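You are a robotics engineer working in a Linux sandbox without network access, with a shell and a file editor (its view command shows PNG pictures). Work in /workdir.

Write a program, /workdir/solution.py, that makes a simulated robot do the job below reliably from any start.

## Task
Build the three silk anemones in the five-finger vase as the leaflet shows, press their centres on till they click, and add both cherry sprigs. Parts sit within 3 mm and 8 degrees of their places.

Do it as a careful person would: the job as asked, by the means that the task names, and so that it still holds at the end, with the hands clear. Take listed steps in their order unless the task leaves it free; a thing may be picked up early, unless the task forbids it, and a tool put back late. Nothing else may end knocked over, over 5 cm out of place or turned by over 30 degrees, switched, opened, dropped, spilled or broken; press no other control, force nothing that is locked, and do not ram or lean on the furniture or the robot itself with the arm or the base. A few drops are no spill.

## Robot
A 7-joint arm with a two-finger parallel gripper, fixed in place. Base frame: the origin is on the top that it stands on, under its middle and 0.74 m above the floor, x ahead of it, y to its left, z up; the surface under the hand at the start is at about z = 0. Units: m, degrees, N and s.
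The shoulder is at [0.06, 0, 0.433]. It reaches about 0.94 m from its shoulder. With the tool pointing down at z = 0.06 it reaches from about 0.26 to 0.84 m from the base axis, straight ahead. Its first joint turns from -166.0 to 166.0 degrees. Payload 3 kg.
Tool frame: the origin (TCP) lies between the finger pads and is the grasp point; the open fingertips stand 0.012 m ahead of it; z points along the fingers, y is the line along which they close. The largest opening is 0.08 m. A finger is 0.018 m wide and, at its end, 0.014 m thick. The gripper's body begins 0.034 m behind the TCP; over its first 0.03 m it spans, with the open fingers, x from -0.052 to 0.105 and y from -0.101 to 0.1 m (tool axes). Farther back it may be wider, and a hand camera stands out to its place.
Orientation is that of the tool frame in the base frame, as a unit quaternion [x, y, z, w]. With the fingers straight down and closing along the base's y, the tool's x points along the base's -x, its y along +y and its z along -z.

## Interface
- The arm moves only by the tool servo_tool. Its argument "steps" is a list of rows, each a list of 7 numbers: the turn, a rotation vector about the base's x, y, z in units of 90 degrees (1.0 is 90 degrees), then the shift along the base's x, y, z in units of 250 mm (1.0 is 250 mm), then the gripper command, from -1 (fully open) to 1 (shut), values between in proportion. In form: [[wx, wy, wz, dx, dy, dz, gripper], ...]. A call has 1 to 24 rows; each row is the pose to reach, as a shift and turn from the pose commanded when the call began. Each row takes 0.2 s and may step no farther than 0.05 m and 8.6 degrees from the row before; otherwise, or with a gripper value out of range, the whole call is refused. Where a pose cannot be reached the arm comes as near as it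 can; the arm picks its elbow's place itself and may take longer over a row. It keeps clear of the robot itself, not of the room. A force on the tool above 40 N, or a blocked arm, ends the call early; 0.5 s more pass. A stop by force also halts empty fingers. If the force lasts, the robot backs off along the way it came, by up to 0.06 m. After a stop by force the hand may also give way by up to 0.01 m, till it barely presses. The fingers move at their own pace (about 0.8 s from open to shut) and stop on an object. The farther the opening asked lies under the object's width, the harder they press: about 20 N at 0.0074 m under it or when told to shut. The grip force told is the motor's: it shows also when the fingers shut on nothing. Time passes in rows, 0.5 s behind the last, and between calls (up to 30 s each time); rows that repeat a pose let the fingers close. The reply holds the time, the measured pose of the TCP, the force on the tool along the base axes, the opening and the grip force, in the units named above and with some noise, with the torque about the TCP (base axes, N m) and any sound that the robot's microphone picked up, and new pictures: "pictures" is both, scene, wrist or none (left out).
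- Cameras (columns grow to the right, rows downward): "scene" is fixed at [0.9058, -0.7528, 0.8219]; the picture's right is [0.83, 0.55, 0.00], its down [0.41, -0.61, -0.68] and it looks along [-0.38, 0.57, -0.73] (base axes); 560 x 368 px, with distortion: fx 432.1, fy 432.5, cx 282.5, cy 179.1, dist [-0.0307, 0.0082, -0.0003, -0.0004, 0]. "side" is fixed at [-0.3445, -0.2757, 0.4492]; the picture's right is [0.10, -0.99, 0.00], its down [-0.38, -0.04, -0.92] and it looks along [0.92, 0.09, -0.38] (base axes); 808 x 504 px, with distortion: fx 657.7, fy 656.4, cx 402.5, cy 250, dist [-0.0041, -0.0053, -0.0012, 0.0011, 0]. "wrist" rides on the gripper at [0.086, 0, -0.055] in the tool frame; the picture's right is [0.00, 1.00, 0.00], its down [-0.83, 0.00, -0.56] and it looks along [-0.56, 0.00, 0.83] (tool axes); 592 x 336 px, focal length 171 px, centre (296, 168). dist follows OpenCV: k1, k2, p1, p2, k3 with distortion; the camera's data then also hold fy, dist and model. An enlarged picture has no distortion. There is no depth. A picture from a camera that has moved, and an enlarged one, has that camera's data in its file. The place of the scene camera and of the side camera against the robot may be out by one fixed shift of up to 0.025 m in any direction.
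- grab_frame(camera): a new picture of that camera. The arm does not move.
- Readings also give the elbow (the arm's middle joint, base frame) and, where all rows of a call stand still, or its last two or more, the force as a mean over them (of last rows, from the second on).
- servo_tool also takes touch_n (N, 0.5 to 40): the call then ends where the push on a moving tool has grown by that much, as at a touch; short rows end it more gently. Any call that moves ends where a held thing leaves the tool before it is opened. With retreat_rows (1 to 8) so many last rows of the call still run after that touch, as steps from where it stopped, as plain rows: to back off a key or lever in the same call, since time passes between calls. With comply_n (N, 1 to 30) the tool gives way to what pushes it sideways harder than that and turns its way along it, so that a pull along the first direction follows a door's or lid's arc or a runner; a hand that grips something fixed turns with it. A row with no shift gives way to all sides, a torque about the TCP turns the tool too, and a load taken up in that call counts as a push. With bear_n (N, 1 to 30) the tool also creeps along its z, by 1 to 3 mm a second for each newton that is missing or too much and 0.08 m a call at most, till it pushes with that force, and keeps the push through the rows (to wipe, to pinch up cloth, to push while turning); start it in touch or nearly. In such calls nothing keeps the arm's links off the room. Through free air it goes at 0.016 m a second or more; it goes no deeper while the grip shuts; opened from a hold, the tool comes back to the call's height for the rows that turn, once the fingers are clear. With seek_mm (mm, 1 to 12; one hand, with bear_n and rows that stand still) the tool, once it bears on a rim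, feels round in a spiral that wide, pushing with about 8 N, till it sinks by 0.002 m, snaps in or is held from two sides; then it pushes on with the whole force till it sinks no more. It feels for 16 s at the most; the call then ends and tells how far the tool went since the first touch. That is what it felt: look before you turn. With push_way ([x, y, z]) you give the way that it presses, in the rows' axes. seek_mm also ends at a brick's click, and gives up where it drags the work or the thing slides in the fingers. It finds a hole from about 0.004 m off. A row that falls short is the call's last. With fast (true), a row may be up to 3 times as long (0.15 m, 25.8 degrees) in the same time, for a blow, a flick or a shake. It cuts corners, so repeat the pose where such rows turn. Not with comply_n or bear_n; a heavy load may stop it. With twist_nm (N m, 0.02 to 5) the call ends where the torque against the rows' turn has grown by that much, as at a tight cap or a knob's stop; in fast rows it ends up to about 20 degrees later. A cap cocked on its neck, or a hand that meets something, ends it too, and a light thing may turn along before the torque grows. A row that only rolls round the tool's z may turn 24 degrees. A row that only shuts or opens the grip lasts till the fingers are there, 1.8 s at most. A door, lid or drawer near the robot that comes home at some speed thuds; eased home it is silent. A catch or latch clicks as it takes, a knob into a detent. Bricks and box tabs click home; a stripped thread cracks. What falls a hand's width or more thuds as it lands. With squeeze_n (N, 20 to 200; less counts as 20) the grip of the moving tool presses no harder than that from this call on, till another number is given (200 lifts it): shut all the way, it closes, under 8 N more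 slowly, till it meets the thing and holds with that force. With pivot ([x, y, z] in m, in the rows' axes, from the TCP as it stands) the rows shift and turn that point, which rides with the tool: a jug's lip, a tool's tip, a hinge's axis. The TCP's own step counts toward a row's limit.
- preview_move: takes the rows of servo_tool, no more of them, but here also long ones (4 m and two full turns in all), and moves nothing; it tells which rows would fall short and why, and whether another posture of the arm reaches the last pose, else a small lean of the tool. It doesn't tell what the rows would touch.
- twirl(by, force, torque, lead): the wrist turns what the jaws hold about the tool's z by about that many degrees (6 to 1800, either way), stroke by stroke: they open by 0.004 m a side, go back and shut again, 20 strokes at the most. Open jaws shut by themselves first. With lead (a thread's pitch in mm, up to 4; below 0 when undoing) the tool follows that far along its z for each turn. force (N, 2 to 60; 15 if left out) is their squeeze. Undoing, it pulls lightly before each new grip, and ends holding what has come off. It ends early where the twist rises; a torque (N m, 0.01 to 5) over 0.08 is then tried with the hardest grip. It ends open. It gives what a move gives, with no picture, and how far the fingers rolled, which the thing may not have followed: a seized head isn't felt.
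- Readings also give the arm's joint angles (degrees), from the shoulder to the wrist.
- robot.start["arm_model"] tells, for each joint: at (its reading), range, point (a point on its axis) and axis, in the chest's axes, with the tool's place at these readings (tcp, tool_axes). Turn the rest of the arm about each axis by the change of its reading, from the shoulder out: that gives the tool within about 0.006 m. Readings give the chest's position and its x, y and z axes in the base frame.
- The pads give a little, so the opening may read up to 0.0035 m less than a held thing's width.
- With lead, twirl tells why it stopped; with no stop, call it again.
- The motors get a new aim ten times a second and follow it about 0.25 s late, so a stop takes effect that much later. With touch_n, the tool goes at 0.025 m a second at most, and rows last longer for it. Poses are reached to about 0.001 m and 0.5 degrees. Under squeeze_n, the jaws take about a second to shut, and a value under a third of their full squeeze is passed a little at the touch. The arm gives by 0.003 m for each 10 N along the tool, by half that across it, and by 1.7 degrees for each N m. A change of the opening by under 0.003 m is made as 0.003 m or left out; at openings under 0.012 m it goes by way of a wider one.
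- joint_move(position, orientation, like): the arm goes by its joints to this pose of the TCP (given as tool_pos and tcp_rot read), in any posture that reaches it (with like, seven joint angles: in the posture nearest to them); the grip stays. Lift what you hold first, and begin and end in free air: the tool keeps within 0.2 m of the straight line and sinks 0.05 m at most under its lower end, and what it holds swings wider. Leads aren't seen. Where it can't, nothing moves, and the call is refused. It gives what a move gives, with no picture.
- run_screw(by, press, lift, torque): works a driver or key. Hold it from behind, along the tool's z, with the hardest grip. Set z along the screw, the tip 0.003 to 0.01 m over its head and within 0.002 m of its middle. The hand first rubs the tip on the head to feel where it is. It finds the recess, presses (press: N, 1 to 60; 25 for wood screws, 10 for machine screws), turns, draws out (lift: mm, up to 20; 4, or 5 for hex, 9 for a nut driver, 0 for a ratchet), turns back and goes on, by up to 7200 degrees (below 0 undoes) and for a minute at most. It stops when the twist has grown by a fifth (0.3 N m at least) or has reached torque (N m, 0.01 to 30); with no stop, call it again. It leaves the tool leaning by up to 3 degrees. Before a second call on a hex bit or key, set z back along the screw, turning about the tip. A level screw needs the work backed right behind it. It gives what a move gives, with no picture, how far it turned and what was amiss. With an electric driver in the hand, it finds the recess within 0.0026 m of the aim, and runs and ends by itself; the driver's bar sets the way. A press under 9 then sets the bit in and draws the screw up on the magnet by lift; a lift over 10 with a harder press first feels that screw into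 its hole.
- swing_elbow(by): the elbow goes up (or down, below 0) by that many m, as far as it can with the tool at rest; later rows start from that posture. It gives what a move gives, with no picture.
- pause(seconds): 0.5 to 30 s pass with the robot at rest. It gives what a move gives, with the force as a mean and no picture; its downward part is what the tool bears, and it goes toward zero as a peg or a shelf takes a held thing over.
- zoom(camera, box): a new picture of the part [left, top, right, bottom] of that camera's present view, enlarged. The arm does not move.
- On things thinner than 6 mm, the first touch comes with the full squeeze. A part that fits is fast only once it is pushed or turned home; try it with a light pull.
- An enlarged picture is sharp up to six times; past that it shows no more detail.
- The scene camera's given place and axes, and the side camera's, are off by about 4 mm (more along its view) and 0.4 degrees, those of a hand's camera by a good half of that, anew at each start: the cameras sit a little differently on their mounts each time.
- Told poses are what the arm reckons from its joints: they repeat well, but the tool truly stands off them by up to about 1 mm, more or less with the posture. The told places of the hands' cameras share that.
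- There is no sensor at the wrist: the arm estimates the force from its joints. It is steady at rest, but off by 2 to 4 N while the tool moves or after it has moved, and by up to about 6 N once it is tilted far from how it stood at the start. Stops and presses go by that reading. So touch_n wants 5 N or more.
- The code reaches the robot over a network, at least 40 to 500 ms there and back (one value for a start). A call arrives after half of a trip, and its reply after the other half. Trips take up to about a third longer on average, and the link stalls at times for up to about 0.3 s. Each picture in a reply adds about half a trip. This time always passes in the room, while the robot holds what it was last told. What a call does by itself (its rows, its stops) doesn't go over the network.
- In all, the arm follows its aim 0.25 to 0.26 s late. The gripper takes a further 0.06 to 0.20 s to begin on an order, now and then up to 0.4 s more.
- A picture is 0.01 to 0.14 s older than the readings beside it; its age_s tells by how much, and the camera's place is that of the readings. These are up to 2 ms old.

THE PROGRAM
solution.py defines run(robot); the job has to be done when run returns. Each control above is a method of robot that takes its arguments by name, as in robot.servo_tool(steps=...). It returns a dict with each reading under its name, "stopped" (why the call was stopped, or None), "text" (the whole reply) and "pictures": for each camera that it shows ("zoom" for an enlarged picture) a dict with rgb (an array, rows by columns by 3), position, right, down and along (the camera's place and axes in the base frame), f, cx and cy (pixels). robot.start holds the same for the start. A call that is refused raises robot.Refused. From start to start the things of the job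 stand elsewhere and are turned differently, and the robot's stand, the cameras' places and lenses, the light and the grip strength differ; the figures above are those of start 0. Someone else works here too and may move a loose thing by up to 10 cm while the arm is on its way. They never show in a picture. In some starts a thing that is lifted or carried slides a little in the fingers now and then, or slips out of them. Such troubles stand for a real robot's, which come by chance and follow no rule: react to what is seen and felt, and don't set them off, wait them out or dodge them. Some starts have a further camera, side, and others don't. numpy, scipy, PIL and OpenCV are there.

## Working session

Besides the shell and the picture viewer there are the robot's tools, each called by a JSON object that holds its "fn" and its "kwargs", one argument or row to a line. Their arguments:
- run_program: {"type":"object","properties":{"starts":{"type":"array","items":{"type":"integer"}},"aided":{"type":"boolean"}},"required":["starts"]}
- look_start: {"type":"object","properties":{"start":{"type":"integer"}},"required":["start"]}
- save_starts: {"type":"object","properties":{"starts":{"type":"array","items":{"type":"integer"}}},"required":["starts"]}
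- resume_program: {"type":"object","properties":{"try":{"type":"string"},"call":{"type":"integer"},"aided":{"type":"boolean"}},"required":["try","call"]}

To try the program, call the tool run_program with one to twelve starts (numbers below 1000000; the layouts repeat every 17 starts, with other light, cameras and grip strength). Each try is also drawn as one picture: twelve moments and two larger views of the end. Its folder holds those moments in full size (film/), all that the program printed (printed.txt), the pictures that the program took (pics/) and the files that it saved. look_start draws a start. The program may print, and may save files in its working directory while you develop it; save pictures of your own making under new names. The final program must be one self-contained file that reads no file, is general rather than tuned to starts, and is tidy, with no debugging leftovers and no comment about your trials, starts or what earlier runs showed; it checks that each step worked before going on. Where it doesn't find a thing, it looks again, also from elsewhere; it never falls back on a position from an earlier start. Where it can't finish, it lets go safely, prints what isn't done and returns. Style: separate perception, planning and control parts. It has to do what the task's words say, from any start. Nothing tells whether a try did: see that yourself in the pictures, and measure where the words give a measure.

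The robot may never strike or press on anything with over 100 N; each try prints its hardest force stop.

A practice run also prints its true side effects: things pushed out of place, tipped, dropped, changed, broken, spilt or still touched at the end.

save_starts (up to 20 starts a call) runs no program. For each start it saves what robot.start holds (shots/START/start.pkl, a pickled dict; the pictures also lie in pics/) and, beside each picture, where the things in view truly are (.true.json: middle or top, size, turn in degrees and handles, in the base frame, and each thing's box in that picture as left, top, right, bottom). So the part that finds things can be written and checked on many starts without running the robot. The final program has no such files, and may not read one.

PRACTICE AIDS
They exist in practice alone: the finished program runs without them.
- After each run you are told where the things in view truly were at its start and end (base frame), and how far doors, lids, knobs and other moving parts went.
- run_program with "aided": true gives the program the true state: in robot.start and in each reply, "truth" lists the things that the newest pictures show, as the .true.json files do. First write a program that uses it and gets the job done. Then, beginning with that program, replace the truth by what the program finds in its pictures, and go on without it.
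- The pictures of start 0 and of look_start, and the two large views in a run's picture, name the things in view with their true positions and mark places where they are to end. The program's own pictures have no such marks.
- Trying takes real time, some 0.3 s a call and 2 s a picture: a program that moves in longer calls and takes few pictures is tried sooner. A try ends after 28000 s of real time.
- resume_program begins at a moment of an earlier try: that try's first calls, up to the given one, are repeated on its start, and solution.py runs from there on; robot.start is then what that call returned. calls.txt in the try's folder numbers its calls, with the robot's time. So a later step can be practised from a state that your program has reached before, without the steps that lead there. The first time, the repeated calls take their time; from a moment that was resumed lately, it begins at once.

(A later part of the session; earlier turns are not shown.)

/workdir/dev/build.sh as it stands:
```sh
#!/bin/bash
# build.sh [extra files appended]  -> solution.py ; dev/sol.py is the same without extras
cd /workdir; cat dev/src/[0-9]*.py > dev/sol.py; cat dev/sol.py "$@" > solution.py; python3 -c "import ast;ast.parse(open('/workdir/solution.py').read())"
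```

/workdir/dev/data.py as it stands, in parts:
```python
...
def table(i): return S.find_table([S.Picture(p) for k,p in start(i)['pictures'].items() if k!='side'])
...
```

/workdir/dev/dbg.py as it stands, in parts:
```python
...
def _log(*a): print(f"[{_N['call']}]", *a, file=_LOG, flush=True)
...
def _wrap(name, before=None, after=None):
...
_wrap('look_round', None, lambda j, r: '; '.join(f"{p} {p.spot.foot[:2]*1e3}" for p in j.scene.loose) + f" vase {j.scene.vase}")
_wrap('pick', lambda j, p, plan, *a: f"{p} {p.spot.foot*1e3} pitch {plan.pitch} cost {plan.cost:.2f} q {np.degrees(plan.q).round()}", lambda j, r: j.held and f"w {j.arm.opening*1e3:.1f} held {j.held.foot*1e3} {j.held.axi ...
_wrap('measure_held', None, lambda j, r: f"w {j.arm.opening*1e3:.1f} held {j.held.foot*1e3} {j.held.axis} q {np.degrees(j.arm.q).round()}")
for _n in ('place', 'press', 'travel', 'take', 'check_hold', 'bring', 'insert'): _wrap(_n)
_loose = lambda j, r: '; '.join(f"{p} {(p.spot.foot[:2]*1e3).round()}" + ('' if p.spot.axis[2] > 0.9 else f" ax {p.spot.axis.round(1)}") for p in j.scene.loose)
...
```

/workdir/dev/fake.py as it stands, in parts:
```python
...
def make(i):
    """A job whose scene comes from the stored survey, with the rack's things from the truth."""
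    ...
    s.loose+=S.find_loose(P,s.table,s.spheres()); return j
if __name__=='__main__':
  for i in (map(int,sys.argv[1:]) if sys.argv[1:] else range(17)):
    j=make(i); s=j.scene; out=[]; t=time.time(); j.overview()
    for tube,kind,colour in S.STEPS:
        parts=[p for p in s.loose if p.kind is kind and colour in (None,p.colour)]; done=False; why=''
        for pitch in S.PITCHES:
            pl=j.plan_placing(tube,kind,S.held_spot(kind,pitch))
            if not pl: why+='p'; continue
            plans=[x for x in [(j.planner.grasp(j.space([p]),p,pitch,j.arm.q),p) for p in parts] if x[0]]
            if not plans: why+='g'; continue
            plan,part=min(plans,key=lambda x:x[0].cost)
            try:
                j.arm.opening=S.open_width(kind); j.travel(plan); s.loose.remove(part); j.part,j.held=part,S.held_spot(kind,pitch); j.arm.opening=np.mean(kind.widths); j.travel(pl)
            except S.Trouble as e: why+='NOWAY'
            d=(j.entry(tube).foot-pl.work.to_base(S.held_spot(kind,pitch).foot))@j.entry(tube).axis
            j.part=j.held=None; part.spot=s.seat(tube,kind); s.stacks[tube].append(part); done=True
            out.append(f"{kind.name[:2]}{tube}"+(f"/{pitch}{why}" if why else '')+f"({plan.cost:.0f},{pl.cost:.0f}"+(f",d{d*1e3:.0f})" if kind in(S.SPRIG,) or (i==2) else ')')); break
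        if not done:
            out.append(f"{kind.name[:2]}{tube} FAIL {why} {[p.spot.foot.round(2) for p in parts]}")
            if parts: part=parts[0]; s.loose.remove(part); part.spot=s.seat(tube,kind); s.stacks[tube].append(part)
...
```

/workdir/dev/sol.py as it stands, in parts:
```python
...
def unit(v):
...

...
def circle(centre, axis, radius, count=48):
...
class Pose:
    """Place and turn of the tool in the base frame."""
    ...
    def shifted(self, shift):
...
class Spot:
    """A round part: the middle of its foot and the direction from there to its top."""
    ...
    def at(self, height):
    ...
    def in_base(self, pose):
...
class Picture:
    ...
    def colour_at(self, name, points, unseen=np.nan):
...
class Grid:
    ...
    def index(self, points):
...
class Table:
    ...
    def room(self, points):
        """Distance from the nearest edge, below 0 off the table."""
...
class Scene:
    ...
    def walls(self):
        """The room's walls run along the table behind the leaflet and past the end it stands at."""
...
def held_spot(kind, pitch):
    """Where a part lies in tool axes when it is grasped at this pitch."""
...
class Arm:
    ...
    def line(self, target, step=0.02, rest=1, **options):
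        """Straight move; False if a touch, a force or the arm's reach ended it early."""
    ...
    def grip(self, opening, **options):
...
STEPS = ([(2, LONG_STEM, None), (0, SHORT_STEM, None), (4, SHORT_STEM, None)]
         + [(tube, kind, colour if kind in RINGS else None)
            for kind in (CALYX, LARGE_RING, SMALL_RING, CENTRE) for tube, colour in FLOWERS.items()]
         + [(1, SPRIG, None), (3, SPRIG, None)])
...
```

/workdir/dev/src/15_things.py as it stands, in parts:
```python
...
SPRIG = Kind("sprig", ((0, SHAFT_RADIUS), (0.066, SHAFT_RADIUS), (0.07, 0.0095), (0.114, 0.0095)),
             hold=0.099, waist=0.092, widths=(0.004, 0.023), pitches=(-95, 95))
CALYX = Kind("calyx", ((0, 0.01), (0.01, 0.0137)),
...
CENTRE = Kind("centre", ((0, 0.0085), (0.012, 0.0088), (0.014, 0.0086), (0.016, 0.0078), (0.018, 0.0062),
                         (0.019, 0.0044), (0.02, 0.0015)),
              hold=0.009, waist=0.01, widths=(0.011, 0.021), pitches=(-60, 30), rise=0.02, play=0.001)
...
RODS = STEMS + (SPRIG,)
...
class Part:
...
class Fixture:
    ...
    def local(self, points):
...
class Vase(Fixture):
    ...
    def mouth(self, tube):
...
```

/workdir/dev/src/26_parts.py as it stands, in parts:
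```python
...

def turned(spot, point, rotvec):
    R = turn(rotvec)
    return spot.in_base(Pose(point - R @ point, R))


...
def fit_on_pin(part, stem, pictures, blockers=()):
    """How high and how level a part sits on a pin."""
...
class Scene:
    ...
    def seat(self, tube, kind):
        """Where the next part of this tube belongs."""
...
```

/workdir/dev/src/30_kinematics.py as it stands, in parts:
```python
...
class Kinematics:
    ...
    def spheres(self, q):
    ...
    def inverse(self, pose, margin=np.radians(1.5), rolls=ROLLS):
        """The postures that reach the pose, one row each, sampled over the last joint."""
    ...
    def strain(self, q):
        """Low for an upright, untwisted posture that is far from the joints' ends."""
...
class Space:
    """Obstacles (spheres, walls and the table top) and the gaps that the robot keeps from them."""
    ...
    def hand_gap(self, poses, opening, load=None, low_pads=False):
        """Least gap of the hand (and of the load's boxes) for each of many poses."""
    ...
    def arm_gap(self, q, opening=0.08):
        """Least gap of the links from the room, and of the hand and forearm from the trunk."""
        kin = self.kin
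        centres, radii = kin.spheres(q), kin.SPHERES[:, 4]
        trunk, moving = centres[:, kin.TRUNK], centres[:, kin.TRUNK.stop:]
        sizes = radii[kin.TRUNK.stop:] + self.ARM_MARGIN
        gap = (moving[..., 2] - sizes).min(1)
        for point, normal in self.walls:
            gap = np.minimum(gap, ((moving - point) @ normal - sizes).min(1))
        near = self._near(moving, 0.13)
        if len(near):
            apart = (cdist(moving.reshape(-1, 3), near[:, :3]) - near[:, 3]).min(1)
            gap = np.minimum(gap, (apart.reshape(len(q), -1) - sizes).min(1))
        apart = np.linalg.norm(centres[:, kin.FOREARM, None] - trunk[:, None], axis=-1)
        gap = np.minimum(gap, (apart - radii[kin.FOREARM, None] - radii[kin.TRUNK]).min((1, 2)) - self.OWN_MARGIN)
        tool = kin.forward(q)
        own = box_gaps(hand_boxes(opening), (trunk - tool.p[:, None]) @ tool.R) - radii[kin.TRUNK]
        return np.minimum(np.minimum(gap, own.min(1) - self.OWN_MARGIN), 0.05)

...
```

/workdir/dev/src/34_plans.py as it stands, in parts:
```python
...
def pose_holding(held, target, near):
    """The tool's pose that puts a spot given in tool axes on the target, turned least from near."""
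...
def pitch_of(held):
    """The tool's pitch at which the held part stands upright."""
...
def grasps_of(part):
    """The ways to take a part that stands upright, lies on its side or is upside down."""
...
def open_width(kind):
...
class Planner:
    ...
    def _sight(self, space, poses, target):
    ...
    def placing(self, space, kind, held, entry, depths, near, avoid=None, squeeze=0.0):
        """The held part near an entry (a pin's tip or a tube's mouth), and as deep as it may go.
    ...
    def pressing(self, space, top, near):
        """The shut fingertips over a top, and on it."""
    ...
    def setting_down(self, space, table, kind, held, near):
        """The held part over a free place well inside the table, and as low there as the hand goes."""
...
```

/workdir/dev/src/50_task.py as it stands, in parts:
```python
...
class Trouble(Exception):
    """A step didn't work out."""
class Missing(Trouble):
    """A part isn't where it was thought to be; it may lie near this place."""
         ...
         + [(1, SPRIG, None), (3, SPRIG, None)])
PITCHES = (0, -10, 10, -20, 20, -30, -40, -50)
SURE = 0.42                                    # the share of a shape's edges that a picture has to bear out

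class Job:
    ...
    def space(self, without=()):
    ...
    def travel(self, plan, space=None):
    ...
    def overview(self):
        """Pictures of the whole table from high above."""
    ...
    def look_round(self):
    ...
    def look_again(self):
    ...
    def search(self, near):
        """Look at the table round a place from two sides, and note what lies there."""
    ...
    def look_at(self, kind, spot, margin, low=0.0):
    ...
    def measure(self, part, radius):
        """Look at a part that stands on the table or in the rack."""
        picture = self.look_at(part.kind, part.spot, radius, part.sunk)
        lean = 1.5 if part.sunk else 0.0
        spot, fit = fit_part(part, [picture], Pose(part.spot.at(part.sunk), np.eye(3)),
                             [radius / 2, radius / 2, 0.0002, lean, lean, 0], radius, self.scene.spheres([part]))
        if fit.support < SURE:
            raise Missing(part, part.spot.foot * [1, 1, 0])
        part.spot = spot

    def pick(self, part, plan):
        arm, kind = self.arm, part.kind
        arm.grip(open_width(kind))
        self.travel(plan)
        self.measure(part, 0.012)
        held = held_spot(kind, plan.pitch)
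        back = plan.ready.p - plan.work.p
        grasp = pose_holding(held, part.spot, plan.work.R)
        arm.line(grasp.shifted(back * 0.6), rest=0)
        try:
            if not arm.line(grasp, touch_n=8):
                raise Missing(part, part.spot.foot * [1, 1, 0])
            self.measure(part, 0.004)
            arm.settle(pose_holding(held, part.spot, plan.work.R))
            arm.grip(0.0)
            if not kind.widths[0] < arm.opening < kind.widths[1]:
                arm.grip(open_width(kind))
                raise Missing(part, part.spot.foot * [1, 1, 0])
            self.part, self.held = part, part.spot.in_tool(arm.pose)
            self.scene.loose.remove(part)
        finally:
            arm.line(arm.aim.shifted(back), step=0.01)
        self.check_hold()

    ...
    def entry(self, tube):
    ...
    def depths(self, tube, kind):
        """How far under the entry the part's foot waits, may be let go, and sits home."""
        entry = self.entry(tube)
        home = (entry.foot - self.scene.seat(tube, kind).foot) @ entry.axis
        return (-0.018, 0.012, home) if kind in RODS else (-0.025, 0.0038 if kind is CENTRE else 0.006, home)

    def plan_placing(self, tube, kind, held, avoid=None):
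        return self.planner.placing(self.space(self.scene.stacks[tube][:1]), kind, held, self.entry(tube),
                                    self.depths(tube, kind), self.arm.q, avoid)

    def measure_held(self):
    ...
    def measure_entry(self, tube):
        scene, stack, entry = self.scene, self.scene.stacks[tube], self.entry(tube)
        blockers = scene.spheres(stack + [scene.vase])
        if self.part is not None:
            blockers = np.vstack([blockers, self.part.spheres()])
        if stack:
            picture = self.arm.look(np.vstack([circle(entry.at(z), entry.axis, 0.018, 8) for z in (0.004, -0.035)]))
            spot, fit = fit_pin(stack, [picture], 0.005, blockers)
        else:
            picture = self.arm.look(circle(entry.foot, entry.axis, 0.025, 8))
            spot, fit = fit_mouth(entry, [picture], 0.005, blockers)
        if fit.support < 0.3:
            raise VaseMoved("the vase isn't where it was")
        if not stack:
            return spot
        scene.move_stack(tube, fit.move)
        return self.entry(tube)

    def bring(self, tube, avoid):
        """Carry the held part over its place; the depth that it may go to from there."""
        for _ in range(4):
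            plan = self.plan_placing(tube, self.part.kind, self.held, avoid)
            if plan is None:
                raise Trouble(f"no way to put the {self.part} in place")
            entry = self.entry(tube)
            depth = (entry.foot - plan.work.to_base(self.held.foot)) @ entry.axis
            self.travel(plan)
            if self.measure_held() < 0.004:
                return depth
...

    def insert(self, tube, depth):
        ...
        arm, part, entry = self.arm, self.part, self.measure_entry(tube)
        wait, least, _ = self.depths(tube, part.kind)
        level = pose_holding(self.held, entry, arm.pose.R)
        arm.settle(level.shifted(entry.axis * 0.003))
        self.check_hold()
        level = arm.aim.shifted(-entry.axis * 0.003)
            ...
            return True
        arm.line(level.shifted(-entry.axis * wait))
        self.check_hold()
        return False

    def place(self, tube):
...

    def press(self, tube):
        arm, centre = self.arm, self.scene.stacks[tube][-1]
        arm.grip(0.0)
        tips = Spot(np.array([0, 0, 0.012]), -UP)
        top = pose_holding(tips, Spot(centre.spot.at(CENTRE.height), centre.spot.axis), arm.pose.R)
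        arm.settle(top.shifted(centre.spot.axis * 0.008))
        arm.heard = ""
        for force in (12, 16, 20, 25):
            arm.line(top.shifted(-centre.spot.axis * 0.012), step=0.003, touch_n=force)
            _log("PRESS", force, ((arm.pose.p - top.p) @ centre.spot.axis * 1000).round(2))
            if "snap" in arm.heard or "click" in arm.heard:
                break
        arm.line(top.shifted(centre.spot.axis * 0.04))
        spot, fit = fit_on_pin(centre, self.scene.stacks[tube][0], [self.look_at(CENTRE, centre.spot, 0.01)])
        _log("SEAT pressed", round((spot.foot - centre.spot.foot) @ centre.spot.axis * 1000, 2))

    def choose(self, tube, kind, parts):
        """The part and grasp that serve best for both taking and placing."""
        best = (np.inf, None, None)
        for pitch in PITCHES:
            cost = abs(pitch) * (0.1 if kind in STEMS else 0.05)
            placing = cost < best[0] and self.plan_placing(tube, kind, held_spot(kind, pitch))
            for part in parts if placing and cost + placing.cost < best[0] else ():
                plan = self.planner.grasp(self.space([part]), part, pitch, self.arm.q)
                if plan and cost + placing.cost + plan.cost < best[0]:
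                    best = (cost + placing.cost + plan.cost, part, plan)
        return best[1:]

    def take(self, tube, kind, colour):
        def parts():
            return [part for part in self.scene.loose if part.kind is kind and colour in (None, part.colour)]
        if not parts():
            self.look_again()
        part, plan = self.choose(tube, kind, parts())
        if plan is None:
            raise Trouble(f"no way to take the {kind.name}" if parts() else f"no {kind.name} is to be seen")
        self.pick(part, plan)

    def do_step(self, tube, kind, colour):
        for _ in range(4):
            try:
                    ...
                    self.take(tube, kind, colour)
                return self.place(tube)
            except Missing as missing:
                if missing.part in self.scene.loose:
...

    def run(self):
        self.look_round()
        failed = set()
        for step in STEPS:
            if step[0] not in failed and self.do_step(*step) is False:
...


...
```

```bash
cd /workdir && python3 - <<'EOF'
import re
p='dev/src/50_task.py'; s=open(p).read()
s=s.replace("PITCHES = (0, -10, 10, -20, 20, -30, -40, -50)\n","")
s=s.replace('''    def pick(self, part, plan):
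        arm, kind = self.arm, part.kind
        arm.grip(open_width(kind))
        self.travel(plan)
        self.measure(part, 0.012)
        held = held_spot(kind, plan.pitch)
''','''    def pick(self, part, held, plan):
        arm, kind = self.arm, part.kind
        arm.grip(open_width(kind))
        self.travel(plan)
        self.measure(part, 0.012)
''')
s=s.replace('''        if fit.support < SURE:
            raise Missing(part, part.spot.foot * [1, 1, 0])
        part.spot = spot
''','''        if fit.support >= SURE and fit.visible > 0.1:
            part.spot = spot
        elif not (part.kind is SPRIG and blossoms_show(picture, part.spot)):
            raise Missing(part, part.spot.foot * [1, 1, 0])
''')
s=s.replace('''        """How far under the entry the part's foot waits, may be let go, and sits home."""''','''        """How far under the entry the part's foot may be let go, and sits home."""''')
s=s.replace('''        return (-0.018, 0.012, home) if kind in RODS else (-0.025, 0.0038 if kind is CENTRE else 0.006, home)
''','''        return 0.012 if kind in RODS else 0.0038 if kind is CENTRE else 0.006, home
''')
s=s.replace('''    def plan_placing(self, tube, kind, held, avoid=None):
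        return self.planner.placing(self.space(self.scene.stacks[tube][:1]), kind, held, self.entry(tube),
                                    self.depths(tube, kind), self.arm.q, avoid)
''','''    def plan_placing(self, tube, kind, held, avoid=None, squeeze=0.0):
        return self.planner.placing(self.space(self.scene.stacks[tube][:1]), kind, held, self.entry(tube),
                                    self.depths(tube, kind), self.arm.q, avoid, squeeze)
''')
s=s.replace("plan = self.plan_placing(tube, self.part.kind, self.held, avoid)","plan = self.plan_placing(tube, self.part.kind, self.held, avoid, 0.003)")
s=s.replace('''        wait, least, _ = self.depths(tube, part.kind)
        level = pose_holding(self.held, entry, arm.pose.R)
''','''        least, level = self.depths(tube, part.kind)[0], pose_holding(self.held, entry, arm.pose.R)
        above = level.shifted(entry.axis * ((arm.pose.p - level.p) @ entry.axis))
        if np.linalg.norm(above.p - arm.pose.p) > 0.005:
            arm.line(above, rest=0)
''')
s=s.replace("        arm.line(level.shifted(-entry.axis * wait))\n","        arm.line(above)\n")
a=s.index("    def press(self, tube):"); b=s.index("    def do_step(")
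s=s[:a]+'''    def press(self, tube):
        arm, stack = self.arm, self.scene.stacks[tube]
        centre, axis = stack[-1], stack[-1].spot.axis
        arm.grip(0.0)
        plan = self.planner.pressing(self.space([stack[0], centre]), Spot(centre.spot.at(CENTRE.height), axis), arm.q)
        if plan is None:
            raise Trouble("no way to press the centre")
        self.travel(plan)
        top = plan.work
        arm.line(top.shifted(axis * 0.008))
        arm.heard = ""
        for force in (12, 16, 20, 25):
            arm.line(top.shifted(-axis * 0.012), step=0.003, touch_n=force)
            _log("PRESS", force, ((arm.pose.p - top.p) @ axis * 1000).round(2))
            if "snap" in arm.heard or "click" in arm.heard:
                break
        arm.line(plan.ready)
        spot, fit = fit_on_pin(centre, stack[0], [self.look_at(CENTRE, centre.spot, 0.01)])
        _log("SEAT pressed", round((spot.foot - centre.spot.foot) @ axis * 1000, 2))

    def choose(self, tube, kind, parts):
        """The part, its spot in the hand and the plan that serve best for both taking and placing."""
        best, placings = (np.inf, None, None, None), {}
        for part, grasp in sorted(((part, grasp) for part in parts for grasp in grasps_of(part)),
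                                  key=lambda option: abs(pitch_of(option[1].held))):
            pitch = round(pitch_of(grasp.held))
            cost = abs(pitch) * 0.05
            if cost >= best[0] or not kind.pitches[0] <= pitch <= kind.pitches[1]:
                continue
            if pitch not in placings:
                placings[pitch] = self.plan_placing(tube, kind, grasp.held)
            cost += placings[pitch].cost if placings[pitch] else np.inf
            plan = cost < best[0] and self.planner.grasp(self.space([part]), part, grasp, self.arm.q)
            if plan and cost + plan.cost < best[0]:
                best = (cost + plan.cost, part, grasp.held, plan)
        return best[1:]

    def take(self, tube, kind, colour):
        def parts():
            return [part for part in self.scene.loose if part.kind is kind and colour in (None, part.colour)]
        if not parts():
            self.look_again()
        part, held, plan = self.choose(tube, kind, parts())
        if plan is None:
            raise Trouble(f"no way to take the {kind.name}" if parts() else f"no {kind.name} is to be seen")
        self.pick(part, held, plan)

'''+s[b:]
open(p,'w').write(s)

p='dev/src/26_parts.py'; s=open(p).read()
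s=s.replace('''def turned(spot''','''def blossoms_show(picture, spot):
    """Whether a sprig's head shows at this spot; from above it hides the shaft."""
    return np.mean(picture.colour_at("pink", circle(spot.at(0.1), spot.axis, 0.006, 16), 0.0)) > 0.4


def turned(spot''')
open(p,'w').write(s)

p='dev/src/15_things.py'; s=open(p).read()
s=s.replace("hold=0.099, waist=0.092, widths=(0.004, 0.023), pitches=(-95, 95))","hold=0.099, waist=0.092, widths=(0.004, 0.023), pitches=(-30, 95))")
open(p,'w').write(s)

p='dev/src/30_kinematics.py'; s=open(p).read()
s=s.replace("return np.minimum(np.minimum(gap, own.min(1) - self.OWN_MARGIN), 0.05)","return np.minimum(np.minimum(gap, own.min(1) - self.ARM_MARGIN), 0.05)")
open(p,'w').write(s)

p='dev/dbg.py'; s=open(p).read()
s=s.replace('''lambda j, p, plan, *a: f"{p} {p.spot.foot*1e3} pitch {plan.pitch} cost''','''lambda j, p, held, plan, *a: f"{p} {p.spot.foot*1e3} pitch {pitch_of(held):.0f} cost''')
open(p,'w').write(s)

p='dev/fake.py'; s=open(p).read()
a=s.index("if __name__")
s=s[:a]+'''if __name__=='__main__':
  for i in (map(int,sys.argv[1:]) if sys.argv[1:] else range(17)):
    j=make(i); s=j.scene; out=[]; t=time.time(); j.overview()
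    for tube,kind,colour in S.STEPS:
        parts=[p for p in s.loose if p.kind is kind and colour in (None,p.colour)]; why=''
        part,held,plan=j.choose(tube,kind,parts)
        pl=plan and j.plan_placing(tube,kind,held)
        if pl:
            try:
                j.arm.opening=S.open_width(kind); j.travel(plan); s.loose.remove(part); j.part,j.held=part,held; j.arm.opening=np.mean(kind.widths); j.travel(pl)
            except S.Trouble as e: why+='NOWAY'
            j.part=j.held=None; part.spot=s.seat(tube,kind); s.stacks[tube].append(part); pitch=round(S.pitch_of(held))
            if kind is S.CENTRE and not j.planner.pressing(j.space([s.stacks[tube][0],part]),S.Spot(part.spot.at(0.02),part.spot.axis),j.arm.q): why+='NOPRESS'
            if pitch or why or plan.cost+pl.cost>6: out.append(f"{kind.name[:2]}{tube}/{pitch}{why}({plan.cost:.0f},{pl.cost:.0f})")
        else:
            out.append(f"{kind.name[:2]}{tube} FAIL {[p.spot.foot.round(2) for p in parts]}")
            if parts: part=parts[0]; s.loose.remove(part); part.spot=s.seat(tube,kind); s.stacks[tube].append(part)
    print(i,f"{time.time()-t:.0f}s",len(s.loose),' '.join(out),flush=True)
'''
open(p,'w').write(s)
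EOF
dev/build.sh dev/dbg.py; cd dev; export OMP_NUM_THREADS=1 OPENBLAS_NUM_THREADS=1; (python3 fake.py 0 1 2 3 4 5 6 7 8 > a.txt 2>&1 &  python3 fake.py 9 10 11 12 13 14 15 16 > b.txt 2>&1; wait); cat a.txt b.txt
```

```text
0 45s 0 lo2/-10(0,1) sh0/-20(1,1) sh4/-20(0,1) ca0/-10(0,0) ca4/-20(0,0) ca2/-10(1,0) la4/-10(0,0) sm0/-20(1,3) sm4/-10(0,3) sm2/-10(0,2) ce0/-10(0,3) ce4/-20(0,3) ce2/10(1,3)
1 48s 0 sh4/-10(0,1) ca4/-10(0,0) ca2/10(2,0) la0/-30(0,0) la4/10(0,0) la2/-40(2,0) sm4/-10(0,2) ce0/10(0,3) ce4/-10(0,3) ce2/-10(5,3)
2 44s 0 lo2/-20(0,1) sh0/-30(1,1) sh4/-40(0,1) ca4/-10(0,0) ca2/-48(1,0) la4/-10(0,0) sm4/-20(0,2) ce0/-10(0,3) ce4/10(0,3) ce2/-20(0,3) sp3/20(1,6)
3 50s 0 lo2/-10(0,1) sh0/-30(1,1) sh4/-30(0,1) ca2/-10(2,0) la2/-10(0,0) sm0/-20(1,2) sm2/-30(1,2) ce0/-10(0,3) ce4/-10(0,3) ce2/-10(1,3) sp3/10(2,3)
4 39s 0 lo2/-10(0,1) sh0/-30(1,1) sh4/-40(1,1) ca4/-10(1,0) ca2/10(2,0) la4/-40(1,0) sm4/-20(1,2) ce0/10(0,3) ce4/-10(0,3) ce2/-40(0,3) sp3/10(2,3)
5 40s 0 lo2/-20(0,1) sh0/-30(1,1) sh4/-48(1,1) la0 FAIL [array([0.69, 0.42, 0.  ])] la2/-20(2,0) sm0/-20(0,2) sm4/-40(2,3) ce0/-10(0,3) ce4/-10(0,3) ce2/-10(0,3) sp3/20(1,5)
6 43s 0 lo2/-40(0,1) sh0/-30(0,1) sh4/-30(1,1) ca4/-10(0,0) ca2/-10(0,0) la4/10(0,0) sm4/10(0,3) ce0/-10(0,3) ce4/-10(0,3) ce2/-48(0,3) sp1/10(5,3) sp3/10(5,3)
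7 46s 0 lo2/-30(0,1) sh0/-40(0,1) sh4/-40(1,1) ca0/-20(0,0) ca2/20(0,0) la0/-10(0,1) la2/-30(0,0) sm0/-20(0,3) ce0/-20(0,3) ce4/-30(0,3) ce2/-40(0,3) sp1/10(5,4) sp3/10(5,3)
8 48s 0 lo2/-20(0,1) sh0/-40(1,1) sh4/-48(1,1) ca0/-20(0,0) ca4/-10(1,0) ca2/-48(2,0) la0/-20(0,0) la4/-10(0,0) la2/10(1,0) sm0/-20(0,3) sm4/10(0,2) sm2/-10(0,2) ce0/-20(0,3) ce4/20(1,3) ce2/-30(0,3) sp3/10(4,3)
9 46s 1 lo2/-30(0,1) sh0/-48(1,1) sh4/-40(2,1) ca4/-10(0,0) la4/-20(0,0) sm4/-10(0,3) sm2/-10(0,2) ce0/-10(0,3) ce4/-20(0,3) ce2/-30(0,3) sp1/10(3,3) sp3/0(6,3)
10 53s 0 lo2/-20(0,1) sh0/-30(0,1) sh4/-30(1,1) ca4/-10(0,0) ca2/10(0,0) la4/-10(0,0) la2/10(0,0) sm4/-10(0,2) sm2/-20(2,2) ce0/-10(0,3) ce4/-10(0,3) ce2/10(1,3) sp1/10(1,3) sp3/20(1,4)
11 42s 0 lo2/-10(0,1) sh0/-30(1,1) sh4/-30(0,1) ca4/-10(0,0) ca2/10(2,0) la4/-10(0,0) sm0/-20(1,3) sm4/-10(0,3) sm2/10(0,2) ce0/-10(0,3) ce4/-10(0,3) ce2/-20(0,3) sp3/10(4,4)
12 45s 0 lo2/-30(0,1) sh0/-48(1,1) sh4/-40(2,1) sm2/-20(1,2) ce0/-10(0,3) ce4/10(0,3) ce2/10(1,3) sp1/20(0,5) sp3/0(5,4)
13 38s 0 lo2/-20(0,1) sh0/-10(1,1) sh4/-20(1,1) ca4/-20(0,0) la4/-10(0,1) sm4/-10(0,3) sm2/-20(1,2) ce0/-10(0,3) ce4/-20(0,3) ce2 FAIL [array([ 0.19, -0.07,  0.  ])] sp1/10(1,3) sp3/10(1,4)
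14 43s 0 lo2/-30(0,1) sh0/-48(1,1) sh4/-40(2,1) ca0/-20(0,1) ca2/20(1,0) la0/-20(0,0) la2/10(1,0) sm0/-20(0,3) sm4/10(0,2) sm2/-20(0,2) ce0/-20(0,3) ce4/-30(0,3) ce2/-48(1,3) sp1/0(6,4) sp3/20(7,5)
15 39s 0 lo2/-10(0,1) sh0/-30(1,1) sh4/-40(1,1) la4/-10(0,0) sm4/-10(0,2) sm2/-30(0,2) ce0/-10(0,3) ce4/-10(0,3) ce2/10(0,3) sp3/10(4,3)
16 39s 0 lo2/-10(0,1) sh0/-30(1,1) sh4/-48(1,1) ca0/-10(0,0) la0/-20(0,0) sm0/-10(0,2) sm4/10(1,2) sm2/-20(0,2) ce0/-10(0,3) ce4/10(1,3) ce2/20(1,3) sp1/10(0,3) sp3/20(0,4)
```

```bash
cd /workdir/dev && export OMP_NUM_THREADS=1 OPENBLAS_NUM_THREADS=1; cat > t1.py <<'EOF'
from fake import *
np.set_printoptions(precision=3,suppress=True,linewidth=200)
j=make(5); s=j.scene; j.overview()
part=[p for p in s.loose if p.kind is S.SHORT_STEM][0]
for g in S.grasps_of(part):
    pl=j.plan_placing(4,part.kind,g.held); gr=j.planner.grasp(j.space([part]),part,g,j.arm.q)
    print(round(S.pitch_of(g.held)),pl and round(pl.cost,2),gr and round(gr.cost,2), pl and np.degrees(pl.q).round())
for i,kind,col,xy in ((5,S.LARGE_RING,'red',(0.69,0.42)),(13,S.CENTRE,None,(0.19,-0.07))):
    j=make(i); s=j.scene; j.overview()
    part=min(s.loose,key=lambda p:np.linalg.norm(p.spot.foot[:2]-xy)); print(i,part,part.spot.foot,s.table.room(part.spot.foot),s.leaflet.local(part.spot.foot))
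    for g in S.grasps_of(part):
        pl=j.plan_placing(0,part.kind,g.held); gr=j.planner.grasp(j.space([part]),part,g,j.arm.q)
        sp=j.space([part]); work=S.Pose(part.spot.foot-g.turns@g.held.foot,g.turns); gap=sp.hand_gap(work,S.open_width(kind),low_pads=True)
        print(round(S.pitch_of(g.held)),pl and round(pl.cost,2),gr and round(gr.cost,2),(gap>0.003).sum(),[len(j.kin.inverse(S.Pose(work.p[k],work.R[k]))) for k in np.flatnonzero(gap>0.003)])
EOF
python3 t1.py
```

```text
0 1.14 9.22 [ 54.  37.  -4. 101. -18.  46. -56.]
-10 1.14 None [ 51.  42.  -2.  90. -12.  60.  28.]
10 1.05 6.75 [ 49.  36.  -1. 104.  -7.  41. -76.]
-20 1.14 8.31 [49. 46. -3. 83. -1. 69. 40.]
20 1.03 6.39 [ 48.  33.  -0. 112.   3.  24. -56.]
-30 1.18 8.96 [46. 49. -2. 77.  8. 77. 44.]
-40 1.26 3.78 [41. 56.  3. 65. 11. 89. 44.]
-48 1.35 None [38. 55.  2. 67. 20. 89. 48.]
5 red large ring [0.694 0.421 0.   ] 0.17946347682759017 [-0.014 -0.284  0.   ]
0 1.21 0.32 11 [14, 13, 14, 13, 14, 13, 14, 9, 6, 3, 13]
-10 1.1 0.36 19 [0, 0, 0, 0, 0, 0, 0, 0, 0, 19, 20, 19, 20, 14, 10, 6, 5, 0, 0]
10 1.19 None 10 [0, 0, 0, 0, 0, 0, 0, 0, 0, 0]
-20 1.53 1.16 19 [0, 0, 0, 0, 0, 0, 0, 0, 0, 0, 24, 27, 23, 19, 14, 10, 14, 0, 0]
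20 1.14 None 12 [0, 0, 0, 0, 0, 0, 0, 0, 0, 0, 0, 0]
-30 None None 12 [0, 0, 0, 0, 0, 0, 0, 0, 0, 0, 0, 0]
-40 None None 13 [0, 0, 0, 0, 0, 0, 0, 0, 0, 0, 0, 0, 0]
-48 None None 13 [0, 0, 0, 0, 0, 0, 0, 0, 0, 0, 0, 0, 0]
13 centre [ 0.188 -0.071  0.   ] 0.30643250814295253 [-0.488  0.029  0.   ]
0 2.38 None 0 []
-10 2.25 None 0 []
10 2.18 None 0 []
-20 2.26 None 0 []
20 2.24 None 0 []
-30 2.33 None 0 []
-40 2.34 1.13 7 [41, 44, 48, 38, 39, 39, 40]
-48 2.35 0.25 8 [39, 40, 42, 38, 38, 39, 39, 38]
```

```bash
cd /workdir/dev && export OMP_NUM_THREADS=1 OPENBLAS_NUM_THREADS=1; cat > t1.py <<'EOF'
from fake import *
np.set_printoptions(precision=3,suppress=True,linewidth=200)
def upto(i,n):
    j=make(i); s=j.scene; j.overview()
    for tube,kind,colour in S.STEPS[:n]:
        part=[p for p in s.loose if p.kind is kind and colour in (None,p.colour)][0]
        s.loose.remove(part); part.spot=s.seat(tube,kind); s.stacks[tube].append(part)
    return j
j=upto(0,1); s=j.scene
for part in [p for p in s.loose if p.kind is S.SHORT_STEM]:
  for g in S.grasps_of(part):
    sp=j.space([part]); gr=j.planner.grasp(sp,part,g,j.arm.q)
    if gr:
        W=S.Pose(gr.work.p[None],gr.work.R[None]); Rd=S.Pose(gr.ready.p[None],gr.ready.R[None]); seen=part.spot.at(part.kind.height-0.006)+S.UP*0.004
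        print(round(S.pitch_of(g.held)),round(gr.cost,2),sp.hand_gap(W,0.024),j.planner._sight(sp,W,seen),j.planner._sight(sp,Rd,seen),j.kin.strain(gr.q).round(2),np.degrees(gr.q).round())
j=upto(5,6); s=j.scene; print(s.vase, s.leaflet.local(s.vase.mouth(0).foot), s.leaflet.local(s.vase.mouth(4).foot))
part=[p for p in s.loose if p.kind is S.LARGE_RING and p.colour=='red'][0]
for g in S.grasps_of(part):
    pl=j.plan_placing(0,part.kind,g.held); gr=j.planner.grasp(j.space([part]),part,g,j.arm.q)
    print(round(S.pitch_of(g.held)),pl and round(pl.cost,2),gr and round(gr.cost,2), pl and np.degrees(pl.q).round())
EOF
python3 t1.py
```

```text
0 5.35 [0.027] [0.045] [0.045] 3.37 [ -40.   18.  -51.  159. -124.  -17.   56.]
-10 3.86 [0.026] [0.026] [0.034] 2.3 [-91.   3.  29. 171.  98.   5.  40.]
10 3.9 [0.016] [0.031] [0.035] 1.95 [-54.  10.   6. 169.  96. -11.  -4.]
-20 0.99 [0.014] [0.045] [0.045] 0.46 [-99.   1.  24. 170. -18.  29.  -8.]
20 1.5 [0.014] [0.029] [0.033] 0.46 [-100.    1.   25.  170.  -18.   29. -188.]
-30 0.99 [0.011] [0.041] [0.041] 0.18 [-106.    4.   22.  165.   25.   39.   12.]
-40 0.86 [0.019] [0.04] [0.041] 0.45 [-104.    6.   12.  165.   48.   45.   12.]
-48 0.79 [0.018] [0.041] [0.041] 0.43 [-91.  10.  -6. 161.  49.  54.   8.]
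0 3.36 [0.023] [0.017] [0.026] 2.22 [ 23.  15. -69. 171.  76.  14.  60.]
-10 2.4 [0.018] [0.025] [0.029] 1.47 [-61.   2.   3. 172.  67.  11.  36.]
10 2.76 [0.018] [0.02] [0.029] 1.47 [ -61.    2.    3.  172.   67.   11. -144.]
-20 0.64 [0.015] [0.033] [0.034] 0.25 [-73.   2.   7. 168. -25.  29. -12.]
20 1.16 [0.015] [0.011] [0.021] 0.25 [ -73.    2.    7.  168.  -25.   29. -192.]
-30 0.69 [0.013] [0.034] [0.034] 0.11 [-44.   6. -17. 162. -21.  40. -12.]
-40 1.58 [0.007] [0.034] [0.034] 0.11 [-37.  12. -20. 156. -18.  51. -12.]
-48 2.3 [0.004] [0.034] [0.034] 0.11 [-81.  15.   1. 151.  25.  60.   8.]
Vase(middle=array([0.577, 0.39 , 0.   ]), yaw=np.float64(2.2900889496913943)) [-0.123 -0.314  0.076] [-0.121 -0.146  0.076]
0 0.21 None [ 23.  40.   1.  94.  18.  52. -48.]
-10 0.13 None [ 26.  42.   1.  89.   6.  58. -68.]
10 0.21 None [ 21.  36.   5. 103.  10.  37.  28.]
-20 0.13 None [ 31.  35.  -1. 102.  -6.  42. -96.]
20 0.17 None [ 28.  33.  -1. 110.   7.  25.  32.]
-30 0.18 None [ 32.  50.   0.  74. -11.  75. -56.]
-40 0.41 None [  27.   30.   -0.  130.   -7.  -14. -152.]
-48 0.62 None [ 42.  46.  -5.  83. -29.  70. -60.]
```

```bash
cd /workdir/dev && export OMP_NUM_THREADS=1 OPENBLAS_NUM_THREADS=1; cat > t1.py <<'EOF'
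from fake import *
np.set_printoptions(precision=0,suppress=True,linewidth=250)
def upto(i,n):
    j=make(i); s=j.scene; j.overview()
    for tube,kind,colour in S.STEPS[:n]:
        part=[p for p in s.loose if p.kind is kind and colour in (None,p.colour)][0]
        s.loose.remove(part); part.spot=s.seat(tube,kind); s.stacks[tube].append(part)
    return j
j=upto(5,6); s=j.scene
part=[p for p in s.loose if p.kind is S.LARGE_RING and p.colour=='red'][0]
print([(str(p),((p.spot.foot-part.spot.foot)*1e3).round()) for p in s.loose if np.linalg.norm(p.spot.foot-part.spot.foot)<0.15], s.vase.local(part.spot.foot)*1e3)
for g in S.grasps_of(part)[:4]:
    sp=j.space([part]); work=S.Pose(part.spot.foot-g.turns@g.held.foot,g.turns); back=S.unit(S.UP-g.turns[:,:,2])
    print(round(S.pitch_of(g.held)))
    for sh in (0,0.045):
        w=work.shifted(back*sh)
        print(sp.hand_gap(w,0.076,low_pads=True)*1e3)
    print(np.array([len(j.kin.inverse(S.Pose(work.p[k],work.R[k]))) for k in range(36)]))
EOF
python3 t1.py; ls /workdir/shots/5/pics
```

```text
[('red large ring', array([0., 0., 0.])), ('blue small ring', array([ 93., -76.,   0.]))] [ -53. -108.    0.]
0
[  7.  -1.  -2. -11. -11.  -8.  -8.   0.   2.  -4.  -6.  -8.  -8.  -8.  -8.  -7.  -4.   2.  15.  24.  24.  26.  26.  26.  25.  12.   3.  -3.  -6.  -8.  -8.  -7.  -8.  -7.  -3.   3.]
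[15. 10.  8. 16. 23.  6. -1. -1.  4.  3.  3.  2.  3. 14.  2.  1.  1.  0. 15. 32. 48. 45. 45. 47. 45. 34. 17.  5.  5.  4.  4. 10. -1. -2.  3.  2.]
[14 13 14 13 14 13 14 13 14 13 14 13 14 13 14 13 14 13 14 13 14 13 14  9  6  3  2  5  9 12 14 13 14 13 14 13]
-10
[  9.   5.   7.   5.   5.   6.   6.   9.   9.   2.  -2.  -4.  -8. -10. -12. -11.  -9.  -0.  -2.  12.  14.  17.  19.  16.  14.   7.  -2.  -7. -10. -10. -11.  -8.  -4.  -4.   3.  13.]
[25. 23. 23. 25. 28. 17. 15. 15. 16. 20.  8.  2. -1. -2.  9.  4.  1. -2. -2. 14. 29. 29. 26. 24. 25.  9. -2.  1.  5. 10. 16. -0. -1.  3.  4. 16.]
[ 0  0  0  0  0  0  0  0  0  0 12 11 13 15 16 18 18 19 19 20 19 20 14 10  6  5  7  8 11 13 12 11 11  4  0  0]
10
[-10. -13. -14. -14. -13. -13. -12.  -6.  -3.  -8. -10. -11. -11.  -9.  -6.  -6.   3.  13.  25.  25.  25.  25.  25.  25.  25.  19.  10.   3.  -1.  -4.  -8. -10. -10. -11.  -7.  -3.]
[-1. -4. -4. -3.  5.  0. -4. -4. -2. -1.  3.  8. 16. -1. -2.  1.  2. 15. 32. 49. 50. 50. 50. 50. 50. 44. 37. 22. 10.  4.  1. -2. -1. -5. -5. -2.]
[19 20 19 20 18 18 17 16 17 15 14 13 12 11 11  2  0  0  0  0  0  0  0  0  0  0  0  0  5  9 13 15 16 18 18 19]
-20
[ 14.  21.  24.  24.  24.  24.  24.  24.  14.   7.   1.  -6. -12. -14. -15. -15. -11.  -6.  -4.   1.   4.   7.   2.   7.   5.   1.  -7. -12. -14. -15. -14. -10.  -4.  -3.   9.  16.]
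[40. 40. 40. 40. 35. 29. 28. 28. 28. 30. 16. 11. -1. -2. -5.  5.  3. -2. -3. -2.  7.  4. -1. 12.  5. -5. -2.  1. 10. 10. -2. -2. -1.  3. 15. 30.]
[ 0  0  0  0  0  0  0  0  0  0  0  0 12 14 18 20 21 24 24 27 23 19 14 10 14  8  7 10 12 12 10  7  0  0  0  0]
000_scene.json
000_scene.png
000_scene.true.json
000_side.json
000_side.png
000_side.true.json
000_wrist.json
000_wrist.png
000_wrist.true.json
```

```bash
cd /workdir && python3 - <<'EOF'
p='dev/src/50_task.py'; s=open(p).read()
a=s.index("    def take(self"); b=s.index("    def do_step(")
s=s[:a]+'''    def set_down(self):
        """Leave the held part on a free place of the table, and see how it lies there."""
        arm, kind = self.arm, self.part.kind
        plan = self.planner.setting_down(self.space(), self.scene.table, kind, self.held, arm.q)
        if plan is None:
            raise Trouble(f"no free place for the {self.part}")
        self.travel(plan)
        arm.line(plan.work, touch_n=6)
        near = self.held.in_base(arm.pose).at(kind.height / 2) * [1, 1, 0]
        arm.grip(open_width(kind))
        self.part = self.held = None
        arm.line(plan.ready)
        self.search(near)

    def shift(self, parts):
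        """Move one of the parts to where, or turn it so that, it can be taken better."""
        for part, grasp in ((part, grasp) for part in parts for grasp in grasps_of(part)):
            plan = self.planner.grasp(self.space([part]), part, grasp, self.arm.q)
            if plan:
                self.pick(part, grasp.held, plan)
                return self.set_down()
        raise Trouble(f"the {parts[0]} is out of the hand's reach")

    def clear_tight_places(self):
        """Move away the parts that the growing flowers would shut in."""
        for part in [part for part in self.scene.loose if not part.sunk]:
            later = replace(self.scene, loose=[], stacks=[[] for _ in self.scene.stacks])
            for tube, kind, colour in STEPS[:max(i for i, step in enumerate(STEPS) if step[1] is part.kind)]:
                later.stacks[tube].append(Part(kind, colour, later.seat(tube, kind)))
            space = Space(self.kin, later.spheres(), later.walls())
            if not any(self.planner.grasp(space, part, grasp, self.arm.q) for grasp in grasps_of(part)):
                self.shift([part])

    def take(self, tube, kind, colour):
        """Get a part into the hand so that it can be put in place, or at least nearer to that."""
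        def parts():
            return [part for part in self.scene.loose if part.kind is kind and colour in (None, part.colour)]
        if not parts():
            self.look_again()
        if not parts():
            raise Trouble(f"no {kind.name} is to be seen")
        part, held, plan = self.choose(tube, kind, parts())
        self.pick(part, held, plan) if plan else self.shift(parts())

'''+s[b:]
s=s.replace('''                return self.place(tube)
''','''                if self.part is not None:
                    return self.place(tube)
''')
s=s.replace('''        self.look_round()
        failed''','''        self.look_round()
        self.clear_tight_places()
        failed''')
open(p,'w').write(s)
p='dev/dbg.py'; s=open(p).read()
s=s.replace("for _n in ('place',","_wrap('set_down', lambda j: j.part)\nfor _n in ('place',")
open(p,'w').write(s)
EOF
dev/build.sh dev/dbg.py
```

```text
(no output)
```

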